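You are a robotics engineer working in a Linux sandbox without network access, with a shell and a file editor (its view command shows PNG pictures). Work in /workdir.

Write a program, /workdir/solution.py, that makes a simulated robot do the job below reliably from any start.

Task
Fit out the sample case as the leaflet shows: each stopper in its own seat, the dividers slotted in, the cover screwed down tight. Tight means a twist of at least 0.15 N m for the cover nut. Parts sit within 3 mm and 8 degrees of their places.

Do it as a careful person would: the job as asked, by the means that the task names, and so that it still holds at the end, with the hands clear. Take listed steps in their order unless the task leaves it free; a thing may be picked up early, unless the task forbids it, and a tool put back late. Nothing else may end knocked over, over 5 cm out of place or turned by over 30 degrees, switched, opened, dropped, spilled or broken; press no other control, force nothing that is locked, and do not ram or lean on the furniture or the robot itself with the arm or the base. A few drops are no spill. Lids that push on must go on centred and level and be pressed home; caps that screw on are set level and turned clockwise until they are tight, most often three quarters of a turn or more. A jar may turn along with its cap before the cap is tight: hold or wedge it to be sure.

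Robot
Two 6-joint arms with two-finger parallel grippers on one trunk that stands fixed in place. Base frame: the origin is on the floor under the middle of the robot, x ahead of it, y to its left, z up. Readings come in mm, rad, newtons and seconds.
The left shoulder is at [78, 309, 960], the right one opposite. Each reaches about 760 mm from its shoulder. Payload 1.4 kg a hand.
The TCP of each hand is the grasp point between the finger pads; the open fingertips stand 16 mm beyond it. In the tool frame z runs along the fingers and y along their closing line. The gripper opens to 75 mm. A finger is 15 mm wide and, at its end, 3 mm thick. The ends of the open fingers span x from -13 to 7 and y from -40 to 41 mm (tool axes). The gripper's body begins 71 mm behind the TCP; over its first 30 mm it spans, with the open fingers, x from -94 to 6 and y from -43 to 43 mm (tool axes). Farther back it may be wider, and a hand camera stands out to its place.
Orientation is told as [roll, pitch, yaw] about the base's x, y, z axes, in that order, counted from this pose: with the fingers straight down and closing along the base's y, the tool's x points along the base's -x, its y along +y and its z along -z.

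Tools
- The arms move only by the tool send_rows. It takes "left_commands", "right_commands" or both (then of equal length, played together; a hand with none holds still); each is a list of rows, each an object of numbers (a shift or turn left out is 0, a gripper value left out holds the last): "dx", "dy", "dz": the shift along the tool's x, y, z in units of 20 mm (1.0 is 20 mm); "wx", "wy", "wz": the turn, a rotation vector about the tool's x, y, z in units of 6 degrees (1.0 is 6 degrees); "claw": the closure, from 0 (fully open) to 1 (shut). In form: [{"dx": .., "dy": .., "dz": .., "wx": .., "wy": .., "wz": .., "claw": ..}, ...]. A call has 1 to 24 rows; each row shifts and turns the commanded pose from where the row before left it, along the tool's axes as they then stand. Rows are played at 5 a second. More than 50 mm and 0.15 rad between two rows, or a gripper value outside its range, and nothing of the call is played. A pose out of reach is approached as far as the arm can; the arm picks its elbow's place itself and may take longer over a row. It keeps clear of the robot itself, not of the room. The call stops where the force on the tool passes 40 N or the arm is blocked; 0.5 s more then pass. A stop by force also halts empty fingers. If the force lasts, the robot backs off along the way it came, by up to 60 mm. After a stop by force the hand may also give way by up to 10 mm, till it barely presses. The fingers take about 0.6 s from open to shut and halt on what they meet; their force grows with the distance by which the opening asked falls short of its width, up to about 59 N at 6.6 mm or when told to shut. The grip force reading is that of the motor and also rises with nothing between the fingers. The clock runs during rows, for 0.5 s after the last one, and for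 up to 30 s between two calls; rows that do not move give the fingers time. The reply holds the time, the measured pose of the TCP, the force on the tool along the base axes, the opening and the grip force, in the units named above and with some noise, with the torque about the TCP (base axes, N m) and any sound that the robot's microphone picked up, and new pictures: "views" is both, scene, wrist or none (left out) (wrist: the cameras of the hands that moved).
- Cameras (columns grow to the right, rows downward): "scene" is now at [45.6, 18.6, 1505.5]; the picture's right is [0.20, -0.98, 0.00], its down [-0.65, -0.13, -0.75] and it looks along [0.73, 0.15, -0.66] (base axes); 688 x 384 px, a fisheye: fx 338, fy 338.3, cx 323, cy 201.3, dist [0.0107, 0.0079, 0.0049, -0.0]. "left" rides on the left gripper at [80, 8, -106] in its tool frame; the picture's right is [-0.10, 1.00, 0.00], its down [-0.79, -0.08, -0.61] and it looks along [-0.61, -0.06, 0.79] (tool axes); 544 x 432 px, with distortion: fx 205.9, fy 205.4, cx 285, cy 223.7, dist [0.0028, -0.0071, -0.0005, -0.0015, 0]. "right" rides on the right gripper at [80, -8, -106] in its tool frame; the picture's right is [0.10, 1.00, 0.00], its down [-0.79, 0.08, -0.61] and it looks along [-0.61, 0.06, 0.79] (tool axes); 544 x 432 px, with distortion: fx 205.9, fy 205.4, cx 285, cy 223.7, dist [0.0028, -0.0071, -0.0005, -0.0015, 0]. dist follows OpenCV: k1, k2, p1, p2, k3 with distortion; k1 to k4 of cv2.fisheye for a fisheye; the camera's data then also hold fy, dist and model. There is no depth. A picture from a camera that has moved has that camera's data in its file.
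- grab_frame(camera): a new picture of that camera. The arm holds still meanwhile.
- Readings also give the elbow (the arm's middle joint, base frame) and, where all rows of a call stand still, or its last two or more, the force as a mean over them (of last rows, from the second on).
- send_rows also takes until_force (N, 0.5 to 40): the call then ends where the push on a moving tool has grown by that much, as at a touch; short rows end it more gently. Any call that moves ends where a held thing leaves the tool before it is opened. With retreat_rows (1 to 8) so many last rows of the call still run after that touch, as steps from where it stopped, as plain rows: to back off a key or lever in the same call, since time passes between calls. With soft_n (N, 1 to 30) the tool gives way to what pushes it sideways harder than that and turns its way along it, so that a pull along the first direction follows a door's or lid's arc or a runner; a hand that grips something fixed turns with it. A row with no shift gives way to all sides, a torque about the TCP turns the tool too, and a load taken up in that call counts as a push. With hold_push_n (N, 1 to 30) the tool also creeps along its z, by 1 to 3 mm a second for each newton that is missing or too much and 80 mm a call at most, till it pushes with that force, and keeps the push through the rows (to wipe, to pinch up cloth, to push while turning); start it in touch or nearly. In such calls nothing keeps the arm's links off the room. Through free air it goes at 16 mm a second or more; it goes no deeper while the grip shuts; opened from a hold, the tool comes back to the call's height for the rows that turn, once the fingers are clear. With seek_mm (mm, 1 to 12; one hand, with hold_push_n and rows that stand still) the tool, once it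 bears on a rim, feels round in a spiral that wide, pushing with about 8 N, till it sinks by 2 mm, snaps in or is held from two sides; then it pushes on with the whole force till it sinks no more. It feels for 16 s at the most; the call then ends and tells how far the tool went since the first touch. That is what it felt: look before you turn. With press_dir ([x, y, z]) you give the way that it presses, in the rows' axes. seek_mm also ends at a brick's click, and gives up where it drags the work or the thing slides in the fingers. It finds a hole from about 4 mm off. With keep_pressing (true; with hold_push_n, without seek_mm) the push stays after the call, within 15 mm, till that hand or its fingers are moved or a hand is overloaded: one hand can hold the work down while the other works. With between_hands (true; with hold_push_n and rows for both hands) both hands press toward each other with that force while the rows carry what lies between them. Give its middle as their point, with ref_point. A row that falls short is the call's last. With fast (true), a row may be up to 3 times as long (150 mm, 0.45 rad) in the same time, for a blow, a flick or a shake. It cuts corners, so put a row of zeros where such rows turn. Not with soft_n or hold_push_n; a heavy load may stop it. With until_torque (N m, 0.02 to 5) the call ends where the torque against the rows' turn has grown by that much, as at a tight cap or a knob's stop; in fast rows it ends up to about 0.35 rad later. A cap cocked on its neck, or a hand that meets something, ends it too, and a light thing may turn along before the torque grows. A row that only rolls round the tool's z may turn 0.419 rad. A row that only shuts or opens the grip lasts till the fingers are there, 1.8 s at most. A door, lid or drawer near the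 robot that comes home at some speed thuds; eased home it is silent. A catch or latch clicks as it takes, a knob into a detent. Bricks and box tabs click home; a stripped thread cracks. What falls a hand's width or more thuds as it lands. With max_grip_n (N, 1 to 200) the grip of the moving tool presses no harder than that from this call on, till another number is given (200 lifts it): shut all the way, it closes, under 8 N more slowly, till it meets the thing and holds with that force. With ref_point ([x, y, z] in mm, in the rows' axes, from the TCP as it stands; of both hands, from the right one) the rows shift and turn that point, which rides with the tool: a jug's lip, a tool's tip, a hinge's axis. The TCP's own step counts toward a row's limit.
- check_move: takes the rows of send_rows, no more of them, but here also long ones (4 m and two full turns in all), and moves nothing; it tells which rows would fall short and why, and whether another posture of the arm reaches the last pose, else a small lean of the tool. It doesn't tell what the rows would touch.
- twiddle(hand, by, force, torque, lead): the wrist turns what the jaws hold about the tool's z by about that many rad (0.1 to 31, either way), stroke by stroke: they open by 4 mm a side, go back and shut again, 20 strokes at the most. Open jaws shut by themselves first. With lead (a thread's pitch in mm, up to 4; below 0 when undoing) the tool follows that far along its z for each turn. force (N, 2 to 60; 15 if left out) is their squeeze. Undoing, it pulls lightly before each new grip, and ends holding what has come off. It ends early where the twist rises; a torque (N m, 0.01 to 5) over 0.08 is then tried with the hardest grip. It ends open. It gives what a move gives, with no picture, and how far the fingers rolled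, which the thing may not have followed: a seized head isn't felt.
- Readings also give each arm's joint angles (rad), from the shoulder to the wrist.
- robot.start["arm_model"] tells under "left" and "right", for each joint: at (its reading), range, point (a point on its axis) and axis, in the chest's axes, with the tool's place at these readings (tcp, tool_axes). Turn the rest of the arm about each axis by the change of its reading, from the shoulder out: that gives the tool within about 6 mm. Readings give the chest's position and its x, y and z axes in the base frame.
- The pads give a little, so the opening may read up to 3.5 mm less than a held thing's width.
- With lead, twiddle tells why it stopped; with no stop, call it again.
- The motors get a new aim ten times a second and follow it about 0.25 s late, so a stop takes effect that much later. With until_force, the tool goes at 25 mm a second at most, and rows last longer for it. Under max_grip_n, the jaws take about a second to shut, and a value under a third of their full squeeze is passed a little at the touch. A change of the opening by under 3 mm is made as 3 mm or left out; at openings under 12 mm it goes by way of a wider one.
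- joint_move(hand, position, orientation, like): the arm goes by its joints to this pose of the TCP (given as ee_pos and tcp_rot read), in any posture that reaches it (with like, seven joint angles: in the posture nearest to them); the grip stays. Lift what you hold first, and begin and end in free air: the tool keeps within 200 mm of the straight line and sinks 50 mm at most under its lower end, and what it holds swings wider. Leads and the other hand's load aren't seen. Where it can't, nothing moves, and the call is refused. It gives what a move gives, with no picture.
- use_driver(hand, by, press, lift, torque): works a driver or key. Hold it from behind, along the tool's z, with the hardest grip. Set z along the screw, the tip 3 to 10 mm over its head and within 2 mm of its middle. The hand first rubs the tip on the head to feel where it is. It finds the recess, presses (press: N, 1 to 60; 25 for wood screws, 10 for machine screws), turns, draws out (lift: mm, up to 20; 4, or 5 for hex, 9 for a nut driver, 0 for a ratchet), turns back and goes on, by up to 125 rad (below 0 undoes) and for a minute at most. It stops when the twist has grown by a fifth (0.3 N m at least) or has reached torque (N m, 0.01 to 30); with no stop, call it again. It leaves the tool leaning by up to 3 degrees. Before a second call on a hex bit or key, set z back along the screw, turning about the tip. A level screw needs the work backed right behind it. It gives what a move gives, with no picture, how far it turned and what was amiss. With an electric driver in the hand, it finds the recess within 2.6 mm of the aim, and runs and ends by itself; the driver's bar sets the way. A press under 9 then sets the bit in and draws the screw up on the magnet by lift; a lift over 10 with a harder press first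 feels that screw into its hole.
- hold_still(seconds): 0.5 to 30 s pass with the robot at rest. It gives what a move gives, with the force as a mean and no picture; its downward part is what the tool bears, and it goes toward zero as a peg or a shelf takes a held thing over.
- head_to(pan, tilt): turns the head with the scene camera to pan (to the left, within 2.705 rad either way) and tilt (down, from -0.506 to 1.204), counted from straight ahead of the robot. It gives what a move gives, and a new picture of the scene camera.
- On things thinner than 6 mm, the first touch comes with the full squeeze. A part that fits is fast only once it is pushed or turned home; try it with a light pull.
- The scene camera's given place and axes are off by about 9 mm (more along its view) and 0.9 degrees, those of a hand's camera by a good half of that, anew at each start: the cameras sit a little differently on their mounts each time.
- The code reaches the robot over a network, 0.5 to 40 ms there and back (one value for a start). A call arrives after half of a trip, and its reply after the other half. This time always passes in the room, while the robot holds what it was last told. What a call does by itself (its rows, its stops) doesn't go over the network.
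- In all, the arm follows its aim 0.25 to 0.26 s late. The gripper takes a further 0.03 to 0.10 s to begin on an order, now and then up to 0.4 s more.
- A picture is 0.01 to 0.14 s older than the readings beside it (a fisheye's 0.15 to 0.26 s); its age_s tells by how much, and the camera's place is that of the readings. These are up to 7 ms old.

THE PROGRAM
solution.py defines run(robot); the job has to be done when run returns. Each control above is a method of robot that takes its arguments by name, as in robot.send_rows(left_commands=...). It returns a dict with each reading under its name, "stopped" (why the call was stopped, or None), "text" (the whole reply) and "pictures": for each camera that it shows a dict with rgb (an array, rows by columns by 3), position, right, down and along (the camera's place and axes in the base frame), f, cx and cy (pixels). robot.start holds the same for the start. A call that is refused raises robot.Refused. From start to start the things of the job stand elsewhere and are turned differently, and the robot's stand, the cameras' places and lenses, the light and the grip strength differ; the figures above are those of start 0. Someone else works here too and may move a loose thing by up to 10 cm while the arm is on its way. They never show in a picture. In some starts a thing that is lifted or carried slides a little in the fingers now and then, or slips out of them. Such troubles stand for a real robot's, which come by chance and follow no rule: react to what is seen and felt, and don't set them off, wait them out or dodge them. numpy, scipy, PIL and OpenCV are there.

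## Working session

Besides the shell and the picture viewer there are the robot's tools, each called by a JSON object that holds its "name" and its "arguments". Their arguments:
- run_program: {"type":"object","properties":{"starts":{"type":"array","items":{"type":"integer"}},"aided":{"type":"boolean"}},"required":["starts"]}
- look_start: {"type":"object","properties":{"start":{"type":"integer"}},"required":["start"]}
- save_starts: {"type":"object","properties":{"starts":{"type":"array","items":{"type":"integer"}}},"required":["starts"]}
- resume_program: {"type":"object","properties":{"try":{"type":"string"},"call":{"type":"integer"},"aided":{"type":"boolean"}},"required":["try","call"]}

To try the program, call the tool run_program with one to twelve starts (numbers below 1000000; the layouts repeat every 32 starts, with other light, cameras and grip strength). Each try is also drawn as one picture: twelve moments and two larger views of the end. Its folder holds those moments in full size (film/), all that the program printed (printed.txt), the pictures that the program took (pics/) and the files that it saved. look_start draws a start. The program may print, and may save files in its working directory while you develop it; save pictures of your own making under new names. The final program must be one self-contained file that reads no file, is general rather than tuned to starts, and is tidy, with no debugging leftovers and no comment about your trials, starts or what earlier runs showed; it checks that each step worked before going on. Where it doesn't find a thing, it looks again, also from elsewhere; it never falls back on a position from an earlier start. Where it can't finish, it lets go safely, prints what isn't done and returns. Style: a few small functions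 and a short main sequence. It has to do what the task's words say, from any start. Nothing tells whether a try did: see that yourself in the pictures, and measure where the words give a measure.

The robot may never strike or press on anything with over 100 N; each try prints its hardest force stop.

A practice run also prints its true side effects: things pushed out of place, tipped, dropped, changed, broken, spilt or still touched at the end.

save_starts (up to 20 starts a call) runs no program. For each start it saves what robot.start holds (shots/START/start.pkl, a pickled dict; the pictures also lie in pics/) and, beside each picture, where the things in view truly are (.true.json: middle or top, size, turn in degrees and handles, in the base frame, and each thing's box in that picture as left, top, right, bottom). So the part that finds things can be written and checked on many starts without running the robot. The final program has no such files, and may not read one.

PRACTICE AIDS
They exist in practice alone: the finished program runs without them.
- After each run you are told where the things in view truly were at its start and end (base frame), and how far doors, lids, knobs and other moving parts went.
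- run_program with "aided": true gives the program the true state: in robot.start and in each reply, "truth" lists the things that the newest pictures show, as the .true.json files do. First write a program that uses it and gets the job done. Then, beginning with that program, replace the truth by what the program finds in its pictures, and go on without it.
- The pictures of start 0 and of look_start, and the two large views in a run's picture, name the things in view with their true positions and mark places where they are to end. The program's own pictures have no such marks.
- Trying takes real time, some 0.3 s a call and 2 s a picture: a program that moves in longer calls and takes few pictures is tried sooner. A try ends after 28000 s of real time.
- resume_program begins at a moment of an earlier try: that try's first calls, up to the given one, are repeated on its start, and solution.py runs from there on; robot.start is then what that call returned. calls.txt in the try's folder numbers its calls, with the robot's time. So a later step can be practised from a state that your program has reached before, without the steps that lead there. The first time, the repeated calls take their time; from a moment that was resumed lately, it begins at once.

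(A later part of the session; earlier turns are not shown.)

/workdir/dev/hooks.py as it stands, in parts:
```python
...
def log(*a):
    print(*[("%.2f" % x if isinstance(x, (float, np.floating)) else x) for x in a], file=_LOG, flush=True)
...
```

{"name": "run_program", "arguments": {"starts": [2,5,8,11,14,17,20,23], "aided": true}}

```text
start 2: the program ran to its end; ended at 3439 s after 2225 calls; force stops 0; side effects: show sparkling on the floor; show dark on the floor; picture: runs/058_start2/film.png
truly, at the start (base frame, mm): sample case middle [587.0, -11.0, 770.0], turned -84.0 degrees; long wine cork middle [487.0, -426.0, 760.0], turned -93.0 degrees; natural wine cork middle [496.0, -273.0, 760.0], turned -93.0 degrees; fat sparkling cork middle [485.0, -477.0, 763.0], turned -93.0 degrees; dark granule cork middle [493.0, -324.0, 759.0], turned -93.0 degrees; short wine cork middle [490.0, -375.0, 759.0], turned -93.0 degrees; plastic-top stopper middle [562.0, -379.0, 764.0], turned -93.0 degrees; wood-top stopper middle [556.0, -481.0, 765.0], turned -93.0 degrees; jar bung middle [568.0, -277.0, 760.0], turned -93.0 degrees; metal-top stopper middle [565.0, -328.0, 764.0], turned -93.0 degrees; tapered flask cork middle [559.0, -430.0, 764.0], turned -93.0 degrees; long divider middle [730.0, -31.0, 766.0], turned -79.0 degrees; short divider middle [651.0, -339.0, 766.0], turned -83.0 degrees; short divider middle [686.0, -335.0, 766.0], turned -83.0 degrees; short divider middle [722.0, -331.0, 766.0], turned -83.0 degrees; short divider middle [758.0, -326.0, 766.0], turned -83.0 degrees
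truly, at the end (base frame, mm): sample case middle [445.0, 0.0, 770.0], turned -90.0 degrees; long wine cork middle [411.0, 121.0, 761.0], turned -90.0 degrees; natural wine cork middle [410.0, 60.0, 760.0], turned -90.0 degrees; short wine cork middle [411.0, -119.0, 759.0], turned -90.0 degrees; plastic-top stopper middle [481.0, 120.0, 764.0], turned -62.0 degrees; wood-top stopper middle [481.0, 59.0, 765.0], turned -118.0 degrees; jar bung middle [480.0, -1.0, 761.0], turned -100.0 degrees; metal-top stopper middle [480.0, -60.0, 765.0], turned -12.0 degrees; tapered flask cork middle [480.0, -119.0, 765.0], turned -156.0 degrees; long divider middle [730.0, -31.0, 766.0], turned -79.0 degrees; short divider middle [648.0, -339.0, 766.0], turned -84.0 degrees; short divider middle [684.0, -335.0, 766.0], turned -84.0 degrees; short divider middle [720.0, -331.0, 766.0], turned -84.0 degrees; short divider middle [756.0, -327.0, 766.0], turned -84.0 degrees; case cover middle [630.0, 307.0, 753.0], turned 16.0 degrees; cover nut middle [429.0, 391.0, 746.0], turned -43.0 degrees
Trouble: the left arm was stopped: stopped in row 22 (left hand): the held thing left the tool; the commanded pose is now the measured one.
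The cover nut has fallen out of the fingers.
Trouble: dropped on purpose.
The cover nut has fallen out of the fingers.
Trouble: dropped on purpose.
The fat sparkling cork has fallen out of the fingers.
Trouble: the fat sparkling cork isn't to be seen.
Trouble: the fat sparkling cork isn't to be seen.
Trouble: the fat sparkling cork isn't to be seen.
Trouble: the fat sparkling cork isn't to be seen.
Trouble: the fat sparkling cork isn't to be seen.
Trouble: the fat sparkling cork isn't to be seen.
Trouble: the fat sparkling cork isn't to be seen.
Trouble: dropped on purpose.
Trouble: the right arm was stopped: stopped in row 11 (right hand): the held thing left the tool; the commanded pose is now the measured one.
The dark granule cork has fallen out of the fingers.
Trouble: the dark granule cork isn't to be seen.
Trouble: the dark granule cork isn't to be seen.
Trouble: the dark granule cork isn't to be seen.
Trouble: the dark granule cork isn't to be seen.
Trouble: the dark granule cork isn't to be seen.
Trouble: the dark granule cork isn't to be seen.
Trouble: the short wine cork isn't where it was.
Trouble: the fingers didn't get the short wine cork.
Trouble: dropped on purpose.
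The plastic-top stopper has fallen out of the fingers.
Trouble: dropped on purpose.
The wood-top stopper has fallen out of the fingers.
Trouble: dropped on purpose.
The metal-top stopper has fallen out of the fingers.
Trouble: dropped on purpose.
The tapered flask cork has fallen out of the fingers.
Trouble: the tapered flask cork isn't in its seat.
Trouble: the fingers didn't get the fat sparkling cork.
Trouble: the fat sparkling cork isn't to be seen.
Trouble: the fat sparkling cork isn't to be seen.
Trouble: the fat sparkling cork isn't to be seen.
CRASH

start 5: the program ran to its end; ended at 2275 s after 1715 calls; force stops 0; side effects: none; picture: runs/058_start5/film.png
truly, at the start (base frame, mm): sample case middle [601.0, 17.0, 770.0], turned -88.0 degrees; long wine cork middle [480.0, -358.0, 760.0], turned -94.0 degrees; natural wine cork middle [491.0, -206.0, 760.0], turned -94.0 degrees; fat sparkling cork middle [476.0, -409.0, 763.0], turned -94.0 degrees; dark granule cork middle [487.0, -257.0, 759.0], turned -94.0 degrees; short wine cork middle [484.0, -308.0, 759.0], turned -94.0 degrees; plastic-top stopper middle [555.0, -313.0, 764.0], turned -94.0 degrees; wood-top stopper middle [548.0, -415.0, 765.0], turned -94.0 degrees; jar bung middle [563.0, -211.0, 760.0], turned -94.0 degrees; metal-top stopper middle [559.0, -262.0, 764.0], turned -94.0 degrees; tapered flask cork middle [552.0, -364.0, 764.0], turned -94.0 degrees; long divider middle [740.0, 25.0, 766.0], turned -98.0 degrees; short divider middle [670.0, -311.0, 766.0], turned -57.0 degrees; short divider middle [701.0, -291.0, 766.0], turned -57.0 degrees; short divider middle [731.0, -272.0, 766.0], turned -57.0 degrees; short divider middle [761.0, -252.0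, 766.0], turned -57.0 degrees
truly, at the end (base frame, mm): sample case middle [574.0, 23.0, 770.0], turned -88.0 degrees; long wine cork middle [480.0, -358.0, 760.0], turned -94.0 degrees; natural wine cork middle [491.0, -206.0, 760.0], turned -94.0 degrees; fat sparkling cork middle [476.0, -409.0, 763.0], turned -94.0 degrees; dark granule cork middle [487.0, -257.0, 759.0], turned -94.0 degrees; short wine cork middle [484.0, -308.0, 759.0], turned -94.0 degrees; plastic-top stopper middle [555.0, -313.0, 764.0], turned -94.0 degrees; wood-top stopper middle [548.0, -415.0, 765.0], turned -94.0 degrees; jar bung middle [563.0, -211.0, 760.0], turned -94.0 degrees; metal-top stopper middle [559.0, -262.0, 764.0], turned -94.0 degrees; tapered flask cork middle [552.0, -364.0, 764.0], turned -94.0 degrees; long divider middle [740.0, 25.0, 766.0], turned -98.0 degrees; short divider middle [670.0, -311.0, 766.0], turned -57.0 degrees; short divider middle [701.0, -291.0, 766.0], turned -57.0 degrees; short divider middle [731.0, -272.0, 766.0], turned -57.0 degrees; short divider middle [761.0, -252.0, 766.0], turned -57.0 degrees
Trouble: dropped on purpose.
The cover nut has fallen out of the fingers.
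Trouble: the left arm was stopped: stopped in row 3 (left hand): the held thing left the tool; the commanded pose is now the measured one.
The cover nut has fallen out of the fingers.
Trouble: the cover nut doesn't come away cleanly.
Trouble: the cover nut doesn't come away cleanly.
Trouble: the cover nut doesn't come away cleanly.
Trouble: the cover nut doesn't come away cleanly.
Trouble: the cover nut doesn't come away cleanly.
Trouble: the cover nut doesn't come away cleanly.
Trouble: dropped on purpose.
The cover nut has fallen out of the fingers.
Trouble: the fingers don't get down to the cover nut.
Trouble: the fingers don't get down to the cover nut.
Trouble: the fingers don't get down to the cover nut.
Trouble: the fingers don't get down to the cover nut.
Trouble: the fingers don't get down to the cover nut.
Trouble: dropped on purpose.
The cover nut has fallen out of the fingers.
Trouble: the fingers don't get down to the cover nut.
Trouble: the fingers don't get down to the cover nut.
Trouble: the fingers don't get down to the cover nut.
Trouble: the fingers don't get down to the cover nut.
Trouble: the fingers don't get down to the cover nut.
Trouble: the fingers don't get down to the cover nut.
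Trouble: the fingers don't get down to the cover nut.
Trouble: dropped on purpose.
The cover nut has fallen out of the fingers.

start 8: the program ran to its end; ended at 2109 s after 1555 calls; force stops 0; side effects: none; picture: runs/058_start8/film.png
truly, at the start (base frame, mm): sample case middle [569.0, -4.0, 770.0], turned -95.0 degrees; long wine cork middle [455.0, -382.0, 760.0], turned -91.0 degrees; natural wine cork middle [459.0, -229.0, 760.0], turned -91.0 degrees; fat sparkling cork middle [454.0, -433.0, 763.0], turned -91.0 degrees; dark granule cork middle [458.0, -280.0, 759.0], turned -91.0 degrees; short wine cork middle [456.0, -331.0, 759.0], turned -91.0 degrees; plastic-top stopper middle [528.0, -333.0, 764.0], turned -91.0 degrees; wood-top stopper middle [526.0, -435.0, 765.0], turned -91.0 degrees; jar bung middle [531.0, -231.0, 760.0], turned -91.0 degrees; metal-top stopper middle [530.0, -282.0, 764.0], turned -91.0 degrees; tapered flask cork middle [527.0, -384.0, 764.0], turned -91.0 degrees; long divider middle [743.0, 31.0, 766.0], turned -99.0 degrees; short divider middle [658.0, -331.0, 766.0], turned -77.0 degrees; short divider middle [693.0, -323.0, 766.0], turned -77.0 degrees; short divider middle [728.0, -314.0, 766.0], turned -77.0 degrees; short divider middle [763.0, -306.0, 766.0], turned -77.0 degrees
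truly, at the end (base frame, mm): sample case middle [441.0, 4.0, 770.0], turned -87.0 degrees; long wine cork middle [401.0, 121.0, 761.0], turned -87.0 degrees; natural wine cork middle [404.0, 62.0, 760.0], turned -87.0 degrees; fat sparkling cork middle [406.0, 2.0, 763.0], turned -87.0 degrees; dark granule cork middle [410.0, -57.0, 760.0], turned -87.0 degrees; short wine cork middle [411.0, -117.0, 759.0], turned -87.0 degrees; plastic-top stopper middle [471.0, 125.0, 765.0], turned -68.0 degrees; wood-top stopper middle [474.0, 65.0, 765.0], turned 122.0 degrees; jar bung middle [476.0, 5.0, 760.0], turned -90.0 degrees; metal-top stopper middle [479.0, -54.0, 764.0], turned -87.0 degrees; tapered flask cork middle [482.0, -114.0, 765.0], turned 5.0 degrees; long divider middle [743.0, 31.0, 766.0], turned -99.0 degrees; short divider middle [658.0, -331.0, 766.0], turned -77.0 degrees; short divider middle [693.0, -323.0, 766.0], turned -77.0 degrees; short divider middle [728.0, -314.0, 766.0], turned -77.0 degrees; short divider middle [763.0, -306.0, 766.0], turned -77.0 degrees
Trouble: dropped on purpose.
The cover nut has fallen out of the fingers.
Trouble: dropped on purpose.
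The cover nut has fallen out of the fingers.
Trouble: dropped on purpose.
The long wine cork has fallen out of the fingers.
Trouble: dropped on purpose.
The fat sparkling cork has fallen out of the fingers.
Trouble: dropped on purpose.
The wood-top stopper has fallen out of the fingers.
Trouble: the right arm was stopped: stopped in row 1 (right hand): the held thing left the tool; the commanded pose is now the measured one.
Trouble: the fingers don't get down to the wood-top stopper.
Trouble: the wood-top stopper isn't in its seat.
Trouble: dropped on purpose.
The jar bung has fallen out of the fingers.
Trouble: dropped on purpose.
The metal-top stopper has fallen out of the fingers.
Trouble: dropped on purpose.
The tapered flask cork has fallen out of the fingers.
Trouble: the wood-top stopper isn't in its seat.

start 11: the program ran to its end; ended at 1802 s after 1202 calls; force stops 0; side effects: show nut on the floor; picture: runs/058_start11/film.png
truly, at the start (base frame, mm): sample case middle [597.0, -14.0, 770.0], turned -92.0 degrees; long wine cork middle [463.0, -380.0, 760.0], turned -94.0 degrees; natural wine cork middle [473.0, -227.0, 760.0], turned -94.0 degrees; fat sparkling cork middle [460.0, -431.0, 763.0], turned -94.0 degrees; dark granule cork middle [470.0, -278.0, 759.0], turned -94.0 degrees; short wine cork middle [467.0, -329.0, 759.0], turned -94.0 degrees; plastic-top stopper middle [539.0, -333.0, 764.0], turned -94.0 degrees; wood-top stopper middle [532.0, -435.0, 765.0], turned -94.0 degrees; jar bung middle [545.0, -232.0, 760.0], turned -94.0 degrees; metal-top stopper middle [542.0, -283.0, 764.0], turned -94.0 degrees; tapered flask cork middle [535.0, -384.0, 764.0], turned -94.0 degrees; long divider middle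 [740.0, 32.0, 766.0], turned -88.0 degrees; short divider middle [638.0, -309.0, 766.0], turned -116.0 degrees; short divider middle [670.0, -325.0, 766.0], turned -116.0 degrees; short divider middle [702.0, -341.0, 766.0], turned -116.0 degrees; short divider middle [735.0, -356.0, 766.0], turned -116.0 degrees
truly, at the end (base frame, mm): sample case middle [573.0, -8.0, 770.0], turned -93.0 degrees; long wine cork middle [463.0, -380.0, 760.0], turned -94.0 degrees; natural wine cork middle [473.0, -227.0, 760.0], turned -94.0 degrees; fat sparkling cork middle [460.0, -431.0, 763.0], turned -94.0 degrees; dark granule cork middle [470.0, -278.0, 759.0], turned -94.0 degrees; short wine cork middle [467.0, -329.0, 759.0], turned -94.0 degrees; plastic-top stopper middle [539.0, -333.0, 764.0], turned -94.0 degrees; wood-top stopper middle [532.0, -435.0, 765.0], turned -94.0 degrees; jar bung middle [545.0, -232.0, 760.0], turned -94.0 degrees; metal-top stopper middle [542.0, -283.0, 764.0], turned -94.0 degrees; tapered flask cork middle [535.0, -384.0, 764.0], turned -94.0 degrees; long divider middle [740.0, 32.0, 766.0], turned -88.0 degrees; short divider middle [638.0, -309.0, 766.0], turned -116.0 degrees; short divider middle [670.0, -325.0, 766.0], turned -116.0 degrees; short divider middle [702.0, -341.0, 766.0], turned -116.0 degrees; short divider middle [735.0, -356.0, 766.0], turned -116.0 degrees
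Trouble: dropped on purpose.
The cover nut has fallen out of the fingers.
Trouble: the left arm was stopped: stopped in row 6 (left hand): the held thing left the tool; the commanded pose is now the measured one.
The cover nut has fallen out of the fingers.
Trouble: the cover nut isn't to be seen.
Trouble: the cover nut isn't to be seen.
Trouble: the cover nut isn't to be seen.
Trouble: the cover nut isn't to be seen.
Trouble: the cover nut isn't to be seen.
Trouble: the cover nut isn't to be seen.
Trouble: the cover nut isn't to be seen.
Trouble: dropped on purpose.
The cover nut has fallen out of the fingers.
Trouble: dropped on purpose.
The cover nut has fallen out of the fingers.

start 14: the program ran to its end; ended at 2730 s after 2005 calls; force stops 0; side effects: none; picture: runs/058_start14/film.png
truly, at the start (base frame, mm): sample case middle [602.0, -10.0, 770.0], turned -93.0 degrees; long wine cork middle [491.0, -425.0, 760.0], turned -90.0 degrees; natural wine cork middle [491.0, -272.0, 760.0], turned -90.0 degrees; fat sparkling cork middle [491.0, -476.0, 763.0], turned -90.0 degrees; dark granule cork middle [491.0, -323.0, 759.0], turned -90.0 degrees; short wine cork middle [491.0, -374.0, 759.0], turned -90.0 degrees; plastic-top stopper middle [563.0, -374.0, 764.0], turned -90.0 degrees; wood-top stopper middle [563.0, -476.0, 765.0], turned -90.0 degrees; jar bung middle [563.0, -272.0, 760.0], turned -90.0 degrees; metal-top stopper middle [563.0, -323.0, 764.0], turned -90.0 degrees; tapered flask cork middle [563.0, -425.0, 764.0], turned -90.0 degrees; long divider middle [743.0, 12.0, 766.0], turned -86.0 degrees; short divider middle [652.0, -310.0, 766.0], turned -64.0 degrees; short divider middle [685.0, -294.0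, 766.0], turned -64.0 degrees; short divider middle [717.0, -279.0, 766.0], turned -64.0 degrees; short divider middle [749.0, -263.0, 766.0], turned -64.0 degrees
truly, at the end (base frame, mm): sample case middle [432.0, 3.0, 770.0], turned -90.0 degrees; long wine cork middle [397.0, 123.0, 761.0], turned -90.0 degrees; natural wine cork middle [398.0, 62.0, 760.0], turned -89.0 degrees; fat sparkling cork middle [398.0, 3.0, 763.0], turned -90.0 degrees; dark granule cork middle [398.0, -57.0, 760.0], turned -89.0 degrees; short wine cork middle [397.0, -117.0, 759.0], turned -90.0 degrees; plastic-top stopper middle [467.0, 123.0, 764.0], turned 5.0 degrees; wood-top stopper middle [467.0, 63.0, 765.0], turned -88.0 degrees; jar bung middle [467.0, 2.0, 762.0], turned -159.0 degrees; metal-top stopper middle [468.0, -57.0, 766.0], turned 147.0 degrees; tapered flask cork middle [466.0, -117.0, 765.0], turned -132.0 degrees; long divider middle [743.0, 12.0, 766.0], turned -86.0 degrees; short divider middle [652.0, -310.0, 766.0], turned -64.0 degrees; short divider middle [685.0, -294.0, 766.0], turned -64.0 degrees; short divider middle [717.0, -279.0, 766.0], turned -64.0 degrees; short divider middle [749.0, -263.0, 766.0], turned -64.0 degrees
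Trouble: dropped on purpose.
The cover nut has fallen out of the fingers.
Trouble: the fingers didn't get the cover nut.
Trouble: the fingers don't get down to the cover nut.
Trouble: the left arm was stopped: stopped in row 13 (left hand): the held thing left the tool; the commanded pose is now the measured one.
The cover nut has fallen out of the fingers.
Trouble: the left arm was stopped: stopped in row 12 (left hand): the held thing left the tool; the commanded pose is now the measured one.
The cover nut has fallen out of the fingers.
Trouble: dropped on purpose.
The cover nut has fallen out of the fingers.
Trouble: dropped on purpose.
The natural wine cork has fallen out of the fingers.
Trouble: dropped on purpose.
The fat sparkling cork has fallen out of the fingers.
Trouble: the fat sparkling cork doesn't sit right.
Trouble: dropped on purpose.
The plastic-top stopper has fallen out of the fingers.
Trouble: the fingers didn't get the plastic-top stopper.
Trouble: the fingers didn't get the plastic-top stopper.
Trouble: dropped on purpose.
The jar bung has fallen out of the fingers.
Trouble: dropped on purpose.
The metal-top stopper has fallen out of the fingers.
Trouble: dropped on purpose.
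The tapered flask cork has fallen out of the fingers.

start 17: the program ran to its end; ended at 2373 s after 1535 calls; force stops 0; side effects: none; picture: runs/058_start17/film.png
truly, at the start (base frame, mm): sample case middle [609.0, -7.0, 770.0], turned -91.0 degrees; long wine cork middle [467.0, -425.0, 760.0], turned -95.0 degrees; natural wine cork middle [480.0, -272.0, 760.0], turned -95.0 degrees; fat sparkling cork middle [463.0, -476.0, 763.0], turned -95.0 degrees; dark granule cork middle [476.0, -323.0, 759.0], turned -95.0 degrees; short wine cork middle [472.0, -374.0, 759.0], turned -95.0 degrees; plastic-top stopper middle [543.0, -380.0, 764.0], turned -95.0 degrees; wood-top stopper middle [535.0, -482.0, 765.0], turned -95.0 degrees; jar bung middle [552.0, -278.0, 760.0], turned -95.0 degrees; metal-top stopper middle [548.0, -329.0, 764.0], turned -95.0 degrees; tapered flask cork middle [539.0, -431.0, 764.0], turned -95.0 degrees; long divider middle [732.0, 43.0, 766.0], turned -97.0 degrees; short divider middle [665.0, -343.0, 766.0], turned -64.0 degrees; short divider middle [697.0, -328.0, 766.0], turned -64.0 degrees; short divider middle [729.0, -312.0, 766.0], turned -64.0 degrees; short divider middle [762.0, -296.0, 766.0], turned -64.0 degrees
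truly, at the end (base frame, mm): sample case middle [589.0, -9.0, 770.0], turned -92.0 degrees; long wine cork middle [467.0, -425.0, 760.0], turned -95.0 degrees; natural wine cork middle [480.0, -272.0, 760.0], turned -95.0 degrees; fat sparkling cork middle [463.0, -476.0, 763.0], turned -95.0 degrees; dark granule cork middle [476.0, -323.0, 759.0], turned -95.0 degrees; short wine cork middle [472.0, -374.0, 759.0], turned -95.0 degrees; plastic-top stopper middle [543.0, -380.0, 764.0], turned -95.0 degrees; wood-top stopper middle [535.0, -482.0, 765.0], turned -95.0 degrees; jar bung middle [552.0, -278.0, 760.0], turned -95.0 degrees; metal-top stopper middle [548.0, -329.0, 764.0], turned -95.0 degrees; tapered flask cork middle [539.0, -431.0, 764.0], turned -95.0 degrees; long divider middle [732.0, 43.0, 766.0], turned -97.0 degrees; short divider middle [665.0, -343.0, 766.0], turned -64.0 degrees; short divider middle [697.0, -328.0, 766.0], turned -64.0 degrees; short divider middle [729.0, -312.0, 766.0], turned -64.0 degrees; short divider middle [762.0, -296.0, 766.0], turned -64.0 degrees
Trouble: dropped on purpose.
The cover nut has fallen out of the fingers.
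Trouble: the cover nut isn't to be seen.
Trouble: the cover nut isn't to be seen.
Trouble: the cover nut isn't to be seen.
Trouble: the cover nut isn't to be seen.
Trouble: the cover nut isn't to be seen.
Trouble: the fingers don't get down to the cover nut.
Trouble: the cover nut isn't where it was.
Trouble: dropped on purpose.
The cover nut has fallen out of the fingers.
Trouble: the cover nut isn't to be seen.
Trouble: dropped on purpose.
The cover nut has fallen out of the fingers.

start 20: the program ran to its end; ended at 2125 s after 1540 calls; force stops 0; side effects: none; picture: runs/058_start20/film.png
truly, at the start (base frame, mm): sample case middle [595.0, -10.0, 770.0], turned -84.0 degrees; long wine cork middle [472.0, -379.0, 760.0], turned -94.0 degrees; natural wine cork middle [483.0, -226.0, 760.0], turned -94.0 degrees; fat sparkling cork middle [468.0, -429.0, 763.0], turned -94.0 degrees; dark granule cork middle [479.0, -277.0, 759.0], turned -94.0 degrees; short wine cork middle [475.0, -328.0, 759.0], turned -94.0 degrees; plastic-top stopper middle [547.0, -333.0, 764.0], turned -94.0 degrees; wood-top stopper middle [540.0, -434.0, 765.0], turned -94.0 degrees; jar bung middle [554.0, -231.0, 760.0], turned -94.0 degrees; metal-top stopper middle [551.0, -282.0, 764.0], turned -94.0 degrees; tapered flask cork middle [544.0, -384.0, 764.0], turned -94.0 degrees; long divider middle [725.0, 0.0, 766.0], turned -90.0 degrees; short divider middle [651.0, -299.0, 766.0], turned -84.0 degrees; short divider middle [687.0, -295.0, 766.0], turned -84.0 degrees; short divider middle [723.0, -291.0, 766.0], turned -84.0 degrees; short divider middle [759.0, -287.0, 766.0], turned -84.0 degrees
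truly, at the end (base frame, mm): sample case middle [446.0, -2.0, 770.0], turned -90.0 degrees; long wine cork middle [411.0, 119.0, 761.0], turned -90.0 degrees; natural wine cork middle [412.0, 60.0, 760.0], turned -90.0 degrees; fat sparkling cork middle [412.0, -1.0, 763.0], turned -90.0 degrees; dark granule cork middle [412.0, -63.0, 760.0], turned -90.0 degrees; short wine cork middle [410.0, -121.0, 759.0], turned -90.0 degrees; plastic-top stopper middle [482.0, 117.0, 765.0], turned -73.0 degrees; wood-top stopper middle [482.0, 58.0, 766.0], turned 156.0 degrees; jar bung middle [481.0, -3.0, 760.0], turned -91.0 degrees; metal-top stopper middle [482.0, -62.0, 765.0], turned -50.0 degrees; tapered flask cork middle [480.0, -122.0, 765.0], turned -54.0 degrees; long divider middle [725.0, 0.0, 766.0], turned -90.0 degrees; short divider middle [651.0, -299.0, 766.0], turned -84.0 degrees; short divider middle [687.0, -295.0, 766.0], turned -84.0 degrees; short divider middle [723.0, -291.0, 766.0], turned -84.0 degrees; case cover middle [586.0, 283.0, 753.0], turned 0.0 degrees
Trouble: dropped on purpose.
The cover nut has fallen out of the fingers.
Trouble: dropped on purpose.
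The cover nut has fallen out of the fingers.
Trouble: the natural wine cork isn't where it was.
Trouble: dropped on purpose.
The natural wine cork has fallen out of the fingers.
Trouble: the fat sparkling cork doesn't sit right.
Trouble: the fat sparkling cork doesn't sit right.
Trouble: the fat sparkling cork doesn't sit right.
Trouble: dropped on purpose.
The short wine cork has fallen out of the fingers.
Trouble: dropped on purpose.
The plastic-top stopper has fallen out of the fingers.
Trouble: dropped on purpose.
The wood-top stopper has fallen out of the fingers.
Trouble: the fingers don't get down to the wood-top stopper.
Trouble: dropped on purpose.
The jar bung has fallen out of the fingers.
Trouble: dropped on purpose.
The tapered flask cork has fallen out of the fingers.

start 23: the program ran to its end; ended at 1168 s after 830 calls; force stops 0; side effects: none; picture: runs/058_start23/film.png
truly, at the start (base frame, mm): sample case middle [567.0, 3.0, 770.0], turned -92.0 degrees; long wine cork middle [509.0, -399.0, 760.0], turned -70.0 degrees; natural wine cork middle [456.0, -256.0, 760.0], turned -70.0 degrees; fat sparkling cork middle [527.0, -447.0, 763.0], turned -70.0 degrees; dark granule cork middle [474.0, -303.0, 759.0], turned -70.0 degrees; short wine cork middle [491.0, -351.0, 759.0], turned -70.0 degrees; plastic-top stopper middle [559.0, -327.0, 764.0], turned -70.0 degrees; wood-top stopper middle [594.0, -422.0, 765.0], turned -70.0 degrees; jar bung middle [524.0, -231.0, 760.0], turned -70.0 degrees; metal-top stopper middle [541.0, -279.0, 764.0], turned -70.0 degrees; tapered flask cork middle [577.0, -374.0, 764.0], turned -70.0 degrees; long divider middle [726.0, -68.0, 766.0], turned -81.0 degrees; short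 divider middle [699.0, -364.0, 766.0], turned -54.0 degrees; short divider middle [728.0, -343.0, 766.0], turned -54.0 degrees; short divider middle [757.0, -322.0, 766.0], turned -54.0 degrees; short divider middle [786.0, -300.0, 766.0], turned -54.0 degrees
truly, at the end (base frame, mm): sample case middle [549.0, 8.0, 770.0], turned -93.0 degrees; long wine cork middle [506.0, -402.0, 761.0], turned -68.0 degrees; natural wine cork middle [449.0, -260.0, 760.0], turned -68.0 degrees; fat sparkling cork middle [525.0, -449.0, 763.0], turned -68.0 degrees; dark granule cork middle [468.0, -307.0, 760.0], turned -68.0 degrees; short wine cork middle [487.0, -354.0, 759.0], turned -68.0 degrees; plastic-top stopper middle [554.0, -327.0, 764.0], turned -68.0 degrees; wood-top stopper middle [592.0, -422.0, 765.0], turned -68.0 degrees; jar bung middle [516.0, -233.0, 760.0], turned -68.0 degrees; metal-top stopper middle [535.0, -280.0, 764.0], turned -68.0 degrees; tapered flask cork middle [573.0, -375.0, 764.0], turned -68.0 degrees; long divider middle [726.0, -68.0, 766.0], turned -81.0 degrees; short divider middle [699.0, -364.0, 766.0], turned -54.0 degrees; short divider middle [728.0, -343.0, 766.0], turned -54.0 degrees; short divider middle [757.0, -322.0, 766.0], turned -54.0 degrees; short divider middle [786.0, -300.0, 766.0], turned -54.0 degrees
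Trouble: dropped on purpose.
The cover nut has fallen out of the fingers.
Trouble: dropped on purpose.
The cover nut has fallen out of the fingers.
Trouble: dropped on purpose.
The cover nut has fallen out of the fingers.
Trouble: dropped on purpose.
The cover nut has fallen out of the fingers.
```

```bash
cd /workdir && for r in 058_start5; do echo == $r; grep -E "pulled|TROUBLE|HEARD|DROP|straighten|rake|FOUND| true| down|gripped|cocked" runs/$r/log.txt | tail -n +10 | cut -c1-80 | sed 's/TROUBLE the/T/; s/  */ /g' | awk '{printf "%s%s", $0, ($1=="T" ? "\n" : " | ")}' | head -18; done
```

```text
== 058_start5
 gripped 24.30 [ 0.95 -0.77 0.68] | DROP [ 476.5 -101.19 797.82] | TROUBLE dropped on purpose 323.20 |  FOUND [ 478. -104. 795.] 1.77 |  true [478. -86. 796.] tilt 0 | straighten left [ 0.16 -0.65 -0.74] 25.30 1.77 |  gripped 24.00 [-0.62 -0.47 -0.81] |  pulled 16.40 0.00 |  down [ 0.69 0. -0.72] 0.77 94.00 |  FOUND [430. 231. 746.] 1.68 |  gripped 24.60 [1.06 0.8 0.49] |  pulled 22.49 0.00 |  HEARD 673.40 stopped in row 3 (left hand): the held thing left the tool; the c |  HEARD 674.10 stopped (left hand): the held thing left the tool; the commanded  | T left arm was stopped: stopped in row 3 (left hand): the held thing l
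 FOUND [476. 162. 801.] 0.39 |  gripped 24.60 [-0. -0.19 0.19] |  pulled 7.20 0.00 | T cover nut doesn't come away cleanly 726.40
 FOUND [471. 164. 801.] 6.52 |  gripped 24.30 [0.93 0.18 1.03] |  pulled 7.76 0.00 | T cover nut doesn't come away cleanly 773.60
 FOUND [468. 165. 801.] 3.71 |  gripped 24.60 [-0.96 -0.09 0.04] |  pulled 9.77 0.00 | T cover nut doesn't come away cleanly 818.50
 FOUND [467. 167. 800.] 3.50 |  gripped 24.00 [-0.3 -0.31 -0.35] |  pulled 6.48 0.00 | T cover nut doesn't come away cleanly 866.10
 FOUND [464. 169. 800.] 2.83 |  gripped 24.60 [-0.1 0.1 0.37] |  pulled 6.74 0.00 | T cover nut doesn't come away cleanly 911.50
 FOUND [460. 172. 801.] 1.00 |  gripped 24.00 [ 0.41 -0.15 -0.31] |  pulled 7.07 0.00 | T cover nut doesn't come away cleanly 957.70
 gripped 24.60 [0.54 0.45 0.91] | DROP [583.16 -86.07 761.03] | TROUBLE dropped on purpose 978.70 |  FOUND [575. -90. 746.] 4.06 |  true [575. -70. 746.] tilt 0 | straighten left [ 0.4 -0.54 -0.74] 25.30 4.06 | T fingers don't get down to the cover nut 1045.30
 FOUND [574. -90. 746.] 2.54 |  true [575. -70. 746.] tilt 0 | straighten left [ 0.41 -0.53 -0.74] 25.30 2.54 | T fingers don't get down to the cover nut 1110.00
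 FOUND [574. -90. 746.] 0.93 |  true [575. -70. 746.] tilt 0 | straighten left [ 0.62 -0.25 -0.74] 25.30 0.93 | T fingers don't get down to the cover nut 1175.50
 FOUND [574. -91. 746.] 3.37 |  true [442. 189. 802.] tilt 0 | straighten left [ 0.51 -0.43 -0.74] 25.30 3.37 | T fingers don't get down to the cover nut 1240.70
 FOUND [574. -90. 746.] 1.96 |  true [575. -70. 746.] tilt 0 | straighten left [ 0.58 -0.33 -0.74] 25.30 1.96 | T fingers don't get down to the cover nut 1305.10
 FOUND [574. -90. 746.] 3.23 |  true [575. -70. 746.] tilt 0 | straighten left [ 0.36 -0.56 -0.74] 25.30 3.23 |  gripped 25.00 [-4.79 1.44 -1.6 ] |  pulled 13.85 0.00 |  down [ 0.62 -0. -0.79] 2.35 110.00 |  FOUND [436. 247. 746.] 2.03 |  gripped 24.30 [ 0.65 0.1 -0.14] |  pulled 23.10 0.00 |  gripped 24.60 [1.29 0.03 1.62] | DROP [546.57 104.5 767.15] | TROUBLE dropped on purpose 1529.50 |  FOUND [552. 117. 746.] 2.59 | straighten right [ 0.59 0.32 -0.74] 25.30 2.59 | T fingers don't get down to the cover nut 1596.10
 FOUND [552. 117. 746.] 2.93 | straighten right [ 0.5 0.45 -0.74] 25.30 2.93 | T fingers don't get down to the cover nut 1659.90
 FOUND [552. 117. 746.] 3.62 | straighten right [ 0.57 0.36 -0.74] 25.30 3.62 | T fingers don't get down to the cover nut 1723.80
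 FOUND [553. 117. 746.] 1.55 | straighten right [ 0.61 0.27 -0.74] 25.30 1.55 | T fingers don't get down to the cover nut 1786.90
 FOUND [552. 117. 746.] 3.81 | straighten right [ 0.58 0.34 -0.74] 25.30 3.81 | T fingers don't get down to the cover nut 1850.10
 FOUND [552. 117. 746.] 1.35 | straighten right [ 0.55 0.38 -0.74] 25.30 1.35 | T fingers don't get down to the cover nut 1913.30
```

```bash
cd /workdir && cat > dev/lg5.sh <<'E'
#!/bin/bash
grep -E "pulled|TROUBLE|HEARD|DROP|straighten|rake|FOUND| true| down|cocked|STEP" runs/$1/log.txt | cut -c1-62 | sed 's/TROUBLE the/T/; s/TROUBLE/T/; s/  */ /g; s/\. / /g; s/\.\]/]/; s/\[ /[/; s/ call.*//; s/stopped in row/row/; s/: the he.*//; s/\([0-9][0-9]\)\.[0-9][0-9]/\1/g' | awk '{printf "%s%s", ($1=="STEP" ? "\n" : "|"), $0}' | grep "|T "
E
chmod +x dev/lg5.sh; dev/lg5.sh 058_start11 | cut -c1-520; echo; dev/lg5.sh 058_start17 | cut -c1-620; echo; dev/lg5.sh 058_start2 | sed -n 2,4p | cut -c1-300; dev/lg5.sh 058_start23 | grep -o "FOUND[^|]*" | tr '\n' ' '
```

```text
STEP start_nut cover nut 343|DROP [543 -116 768]|T dropped on purpose 376| FOUND [543 -120 746] 1.67| true [545 -108 746] tilt 0|straighten right [-0.03 0.14 -0.99] 25 1.67| pulled 18 0.00| down [-0.09 0.15 -0.98] 1.64 110| FOUND [418 76 795] 3.27| pulled 20 0.00
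STEP start_nut cover nut 506| HEARD 527 heard: thud, thud| HEARD 527 row 6 (left hand)|T left arm was stopped: row 6 (left hand)|T cover nut isn't to be seen 630|T cover nut isn't to be seen 732|T cover nut isn't to be seen 841|T cover nut isn't to be seen 942|T cover nut isn't to be seen 1051|T cover nut isn't to be seen 1153|T cover nut isn't to be seen 1258
STEP start_nut cover nut 1258|DROP [466.6 112 796]|T dropped on purpose 1281| FOUND [466 112 795] 1.69|straighten right [0.51 0.15 -0.85] 25 1.69| pulled 13 0.00| down [0.53 0 -0.85] 1.68 102| FOUND [404 -526 746] 1.31| pulled 19 0.00
STEP start_nut cover nut 1464|DROP [556 83 764]|T dropped on purpose 1489| FOUND [654 121 753] 93|rake left [654 120 765] [-24 6.47 0 ]| FOUND [643 119 753] 90|straighten left [0.6 0.02 -0.8 ] 11 90| pulled 14 0.00| down [-0.11 0.04 -0.99] 90 78| FOUND [436 239 753] 89|straighten left [-0.16 -0.6 -0.79] 25 89| pulled 21 0.00| down [0.69 -0 -0.72] 8.18 38| FOUND [515 273 746] 1.93|straighten left [-0.03 -0.14 -0.99] 25 1.93| pulled 19 0.00| down [-0.09 -0.15 -0.98] 0.96 110| FOUND [419 -69 795] 2.74| true [420 -60 7

STEP start_nut cover nut 372|DROP [574 -137 789.5 ]|T dropped on purpose 401|T cover nut isn't to be seen 510|T cover nut isn't to be seen 619|T cover nut isn't to be seen 724|T cover nut isn't to be seen 830|T cover nut isn't to be seen 935| FOUND [624 -186 751] 150|straighten right [0.51 -0.32 -0.8 ] 25 150| pulled 16 -0.10| down [0.06 0.32 -0.95] 93 54| FOUND [491 -195 746] 179|straighten right [-0.25 0.49 -0.84] 25 179|T fingers don't get down to the cover nut 1138| FOUND [488 -196 746] 176|straighten right [-0.21 0.33 -0.92] 25 176| pulled 19 0.00| down [0.24 0.65 -0.72] 110 78| FOUND [390 -305 746] 179|stra
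STEP start_nut cover nut 1508|T cover nut isn't where it was 1514| FOUND [462 390 746] 2.93| pulled 21 0.00
STEP start_nut cover nut 1582|DROP [460 102 793]|T dropped on purpose 1615| FOUND [456 103 795] 0.92|straighten right [0.59 -0.1 -0.8 ] 25 0.92| pulled 15 0.00| down [0.57 -0 -0.82] 0.92 110| FOUND [390 -553 749] 37|straighten right [0.11 -0.06 -0.99] 25 37| pulled 19 0.00| down [0.69 0 -0.72] 0.53 78| FOUND [514 -216 749] 33| true [528 -210 746] tilt 0|straighten right [0.26 0.14 -0.96] 25 33| pulled 20 0.00| down [-0.26 -0.09 -0.96] 0.25 78|T cover nut isn't to be seen 1976| FOUND [400 -561 749] 33|straighten right [-0.05 0.02 -1 ] 25 33| pulled 19 0.00| down [0.48 0 -0.87] 1.66 78| FOUND [515 -222 746] 0.61| t
STEP start_nut cover nut 2099|DROP [472 97 793]|T dropped on purpose 2119| FOUND [471 100 795] 0.32|straighten right [0.5 0.17 -0.85] 25 0.32| pulled 15 0.00| down [0.48 0 -0.87] 1.43 110| FOUND [390 -554 746] 2.49| true [408 -545 746] tilt 0| pulled 20 0.00

STEP park_nut cover nut 217| down [-0.02 0 -1 ] 0.52 46|DROP cover nut [411 -269.8 751]| true [429 391 746] tilt 0|T dropped on purpose 247| FOUND [428 -267 746] 1.08| pulled 19 0.00| down [-0.02 -0 -1 ] 0.82 54
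STEP put_stopper fat sparkling cork 454|DROP fat sparkling cork [457 -349.6 830]| HEARD 476 heard: thud| true [240 -332 15] tilt 90|T dropped on purpose 476|T fat sparkling cork isn't to be seen 582|T fat sparkling cork isn't to be seen 687|T fat sparkling cork isn't to be seen 794|T fat sparkling c
STEP put_stopper dark granule cork 1220|straighten right [-0.05 -0.61 -0.79] 43 0.00| down [-0.11 -0.63 -0.77] 0.13 70|DROP dark granule cork [495.3 -322 763]| true [504 -311 764] tilt 90|T dropped on purpose 1261| HEARD 1270 heard: thud| HEARD 1270 row 11 (right hand)| HEARD 1270 heard: thud, thud|
FOUND [467 -87 795] 0.86 FOUND [434 236 746] 1.56 FOUND [609 -143 746] 177 FOUND [407 -372 746] 0.77 FOUND [417 76 795] 1.83 FOUND [464 119 795] 1.11 FOUND [414 -474 746] 1.35 FOUND [561 105 746] 2.13 FOUND [419 -73 795] 2.00 
```

```bash
cd /workdir && awk '/STEP put_stopper fat/{f=1} /STEP put_stopper dark/{f=0} f' runs/058_start20/log.txt | grep -E "off seat|inspected|entered|seated|TROUBLE|TRUE|FOUND" | sed 's/  */ /g' | cut -c1-50 | tr '\n' '|'; echo; awk '/STEP start_nut/{n++} n==1' runs/058_start17/log.txt | grep -E "hints|gain" | sed 's/  */ /g' | cut -c1-110 | head -12
```

```text
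 off seat [ 62.36 -430.05 -0.4 ] 0.00| entered -3.64| seated [-0.74 3.36 -0.12]| inspected 0.82 68.00 0.15| off seat [ 0.04 1.96 -1.77] 0.15|TROUBLE the fat sparkling cork doesn't sit right 7| FOUND [402. 6. 764.] 0.88| off seat [0.71 3.04 0.25] 0.88| entered -3.21| seated [-0.9 2.36 0.61]| inspected 0.92 95.00 1.47| off seat [-0.71 2.58 -0.65] 1.47|TROUBLE the fat sparkling cork doesn't sit right 8| FOUND [401. 7. 764.] 0.78| off seat [-0.52 2.91 0.21] 0.78| entered -6.03| seated [0.13 1.83 1.38]| inspected 0.84 95.00 0.60| off seat [ 0.07 2.14 -0.7 ] 0.60|TROUBLE the fat sparkling cork doesn't sit right 8| FOUND [402. 7. 764.] 1.07| off seat [0.37 2.61 0.33] 1.07| entered -4.72| seated [0.06 0.88 0.04]| inspected 0.89 95.00 0.17| off seat [ 0.67 0.55 -0.82] 0.17| TRUE [-34. 1. 23.] tilt 90|
 again case [437.32 -7.77 740. ] -1.90
 hints [ 0.38 608.95 -178.94] [ -0.1 396.33 -263.14] [ -0.19 396.33 -562.07] [ -0.2 362.65 35.79]
 gain -0.03 0.71 [ 624.6 -187.18 744.39] [-0.07 0.54 -0.84]
 again case [437.44 -8.06 740. ] -1.79
 hints [ 0.39 608.95 -178.94] [ -0.09 396.33 -263.14] [ -0.12 524.74 -334.72] [ -0.19 396.33 -562.07]
 gain -0.02 0.64 [ 627.35 -185.15 744. ] [-0.49 0.3 -0.82]
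 again case [437.35 -8.29 740. ] -1.89
 hints [ 0.36 611.05 -178.94] [ -0.08 396.33 -263.14] [ -0.12 522.64 -336.82] [ -0.19 396.33 -562.07]
 gain 0.04 0.60 [ 626.49 -186.73 748.4 ] [-0.44 0.29 -0.85]
 gain -0.03 0.62 [ 627.37 -185.63 745.46] [-0.46 0.24 -0.85]
 again case [437.39 -7.89 740. ] -2.04
 hints [ 0.37 611.05 -178.94] [ -0.07 396.33 -263.14] [ -0.11 522.64 -336.82] [ -0.19 396.33 -562.07]
```

```bash
cd /workdir && awk '/STEP start_nut/{n++} n==1' runs/058_start17/log.txt | grep -E "fit|gain|hints" | sed 's/  */ /g; s/ fit cover nut//' | sed -n 8,42p | cut -c1-30 | tr '\n' '|'; cat dev/m.py | head -20
```

```text
 [095] 0.45 n=69| [096] 0.42 n=72| [097] 0.40 n=54| [098] 0.38 n=61| [099] 0.44 n=58| [100] 0.51 n=55| [101] 0.41 n=64| [102] 0.27 n=70| [103] 0.38 n=60| [104] 0.41 n=59| [105] 0.50 n=56| [106] 0.48 n=56| [107] 0.54 n=41| [108] 0.46 n=67| [109] 0.63 n=27| [110] 0.58 n=31| [111] 0.45 n=34| [112] 0.47 n=34| [113] 0.50 n=41| [114] 0.48 n=24| [115] 0.58 n=31| [116] 0.71 n=26| gain -0.03 0.71 [ 624.6 -187.| [117] fit tray 0.47 n=1034| [118] fit tray 0.47 n=1035| [119] fit tray 0.69 n=366| [120] fit tray 0.78 n=385| [121] fit tray 0.93 n=278| [122] fit case 0.57 n=664| [123] fit case 0.58 n=664| [124] fit case 0.65 n=270| [125] fit case 0.60 n=249| [126] fit case 0.80 n=145| [127] fit case 0.85 n=146| again case [437.44 -8.06 740.|import sys,cv2,numpy as np
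# m.py run cols scale [x0,y0,x1,y1] n n n...
run,cols,sc=sys.argv[1],int(sys.argv[2]),float(sys.argv[3]); a=sys.argv[4:]; box=None
import glob
run=sorted(glob.glob('/workdir/runs/'+run+'*'))[0]
if ',' in a[0]: box=[int(x) for x in a[0].split(',')]; a=a[1:]
ims=[]
for n in a:
    im=cv2.imread(f'{run}/f{int(n):03d}.jpg')
    if box: im=im[box[1]:box[3],box[0]:box[2]]
    im=cv2.resize(im,None,fx=sc,fy=sc,interpolation=cv2.INTER_AREA if sc<1 else cv2.INTER_CUBIC); cv2.putText(im,n,(3,14),0,0.5,(0,255,255),1); ims.append(im)
H=max(i.shape[0] for i in ims);W=max(i.shape[1] for i in ims)
ims=[cv2.copyMakeBorder(i,0,H-i.shape[0],0,W-i.shape[1],0) for i in ims]
while len(ims)%cols: ims.append(ims[0]*0)
cv2.imwrite('/workdir/tmp/a.png',np.vstack([np.hstack(ims[i:i+cols]) for i in range(0,len(ims),cols)]))
```

```bash
cd /workdir && python - <<'E'
import cv2,numpy as np
rows=[]
for n in (105,116):
    im=cv2.imread(f'runs/058_start17/f{n}.jpg'); k=im.shape[1]//1088; out=[]
    ref=cv2.imread('runs/058_start17/f105.jpg')
    for j in range(k):
        p=ref[:,j*1088:(j+1)*1088].astype(int); m=(p[...,0]>170)&(p[...,1]>190)&(p[...,2]<120); ys,xs=np.nonzero(m)
        y,x=(int(np.median(ys)),int(np.median(xs))) if len(ys) else (432,544)
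        q=cv2.copyMakeBorder(im[:,j*1088:(j+1)*1088],60,60,60,60,0)[y:y+120,x:x+120]; out.append(cv2.resize(q,None,fx=2,fy=2,interpolation=cv2.INTER_CUBIC))
    rows.append(np.hstack(out))
cv2.imwrite('tmp/a.png',np.vstack(rows))
E
```

```text
(no output)
```

View /workdir/tmp/a.png

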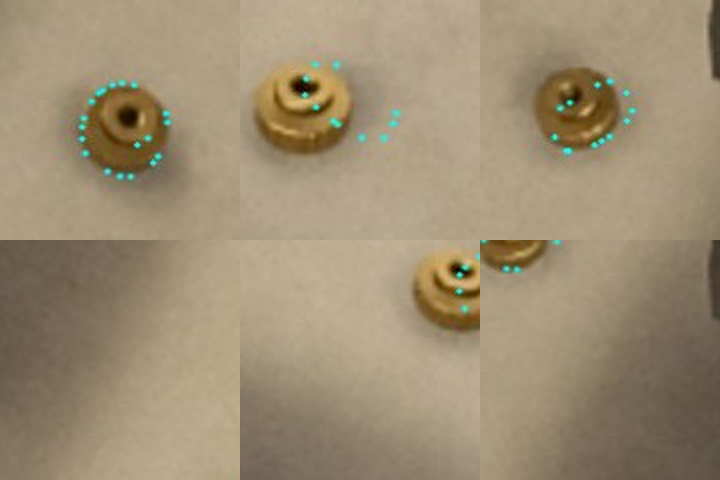

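```bash
cd /workdir && awk '/STEP start_nut/{n++} n==1' runs/058_start17/log.txt | grep -E "fit|gain|hints" | sed 's/  */ /g; s/ fit//' | sed -n 1,7p | cut -c1-30 | tr '\n' '|'; grep -E "adjust|eyes" runs/058_start17/log.txt | cut -c1-110; python - <<'E'
import cv2,numpy as np
rows=[]
for n in (95,96,100):
    im=cv2.imread(f'runs/058_start17/f{n:03d}.jpg'); k=im.shape[1]//1088; out=[]
    ref=cv2.imread('runs/058_start17/f105.jpg')
    for j in range(k):
        p=ref[:,j*1088:(j+1)*1088].astype(int); m=(p[...,0]>170)&(p[...,1]>190)&(p[...,2]<120); ys,xs=np.nonzero(m)
        y,x=(int(np.median(ys)),int(np.median(xs))) if len(ys) else (432,544)
        q=cv2.copyMakeBorder(im[:,j*1088:(j+1)*1088],60,60,60,60,0)[y+15:y+105,x:x+120]; out.append(cv2.resize(q,None,fx=2,fy=2,interpolation=cv2.INTER_CUBIC))
    rows.append(np.hstack(out))
cv2.imwrite('tmp/a.png',np.vstack(rows))
E
```

```text
 [090] cover nut 0.95 n=36| [091] cover nut 0.88 n=41| [092] cover nut 0.92 n=42| [093] cover nut 0.94 n=30| [094] case 0.86 n=146| again case [437.32 -7.77 740.| hints [ 0.38 608.95 -178.94] |  adjust [0.49 0.83 0.59 0.33 0.68 0.77] 0.64 [606.35 -12.28 740.  ] -1.11
left eyes 8 [0.1  0.1  0.17 0.05 0.03 0.03]
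  adjust [1.62 1.81 0.61 0.6  1.12 1.12] 1.23 [603.45 -16.3  740.  ] -1.82
right eyes 8 [0.08 0.08 0.09 0.03 0.02 0.04]
```

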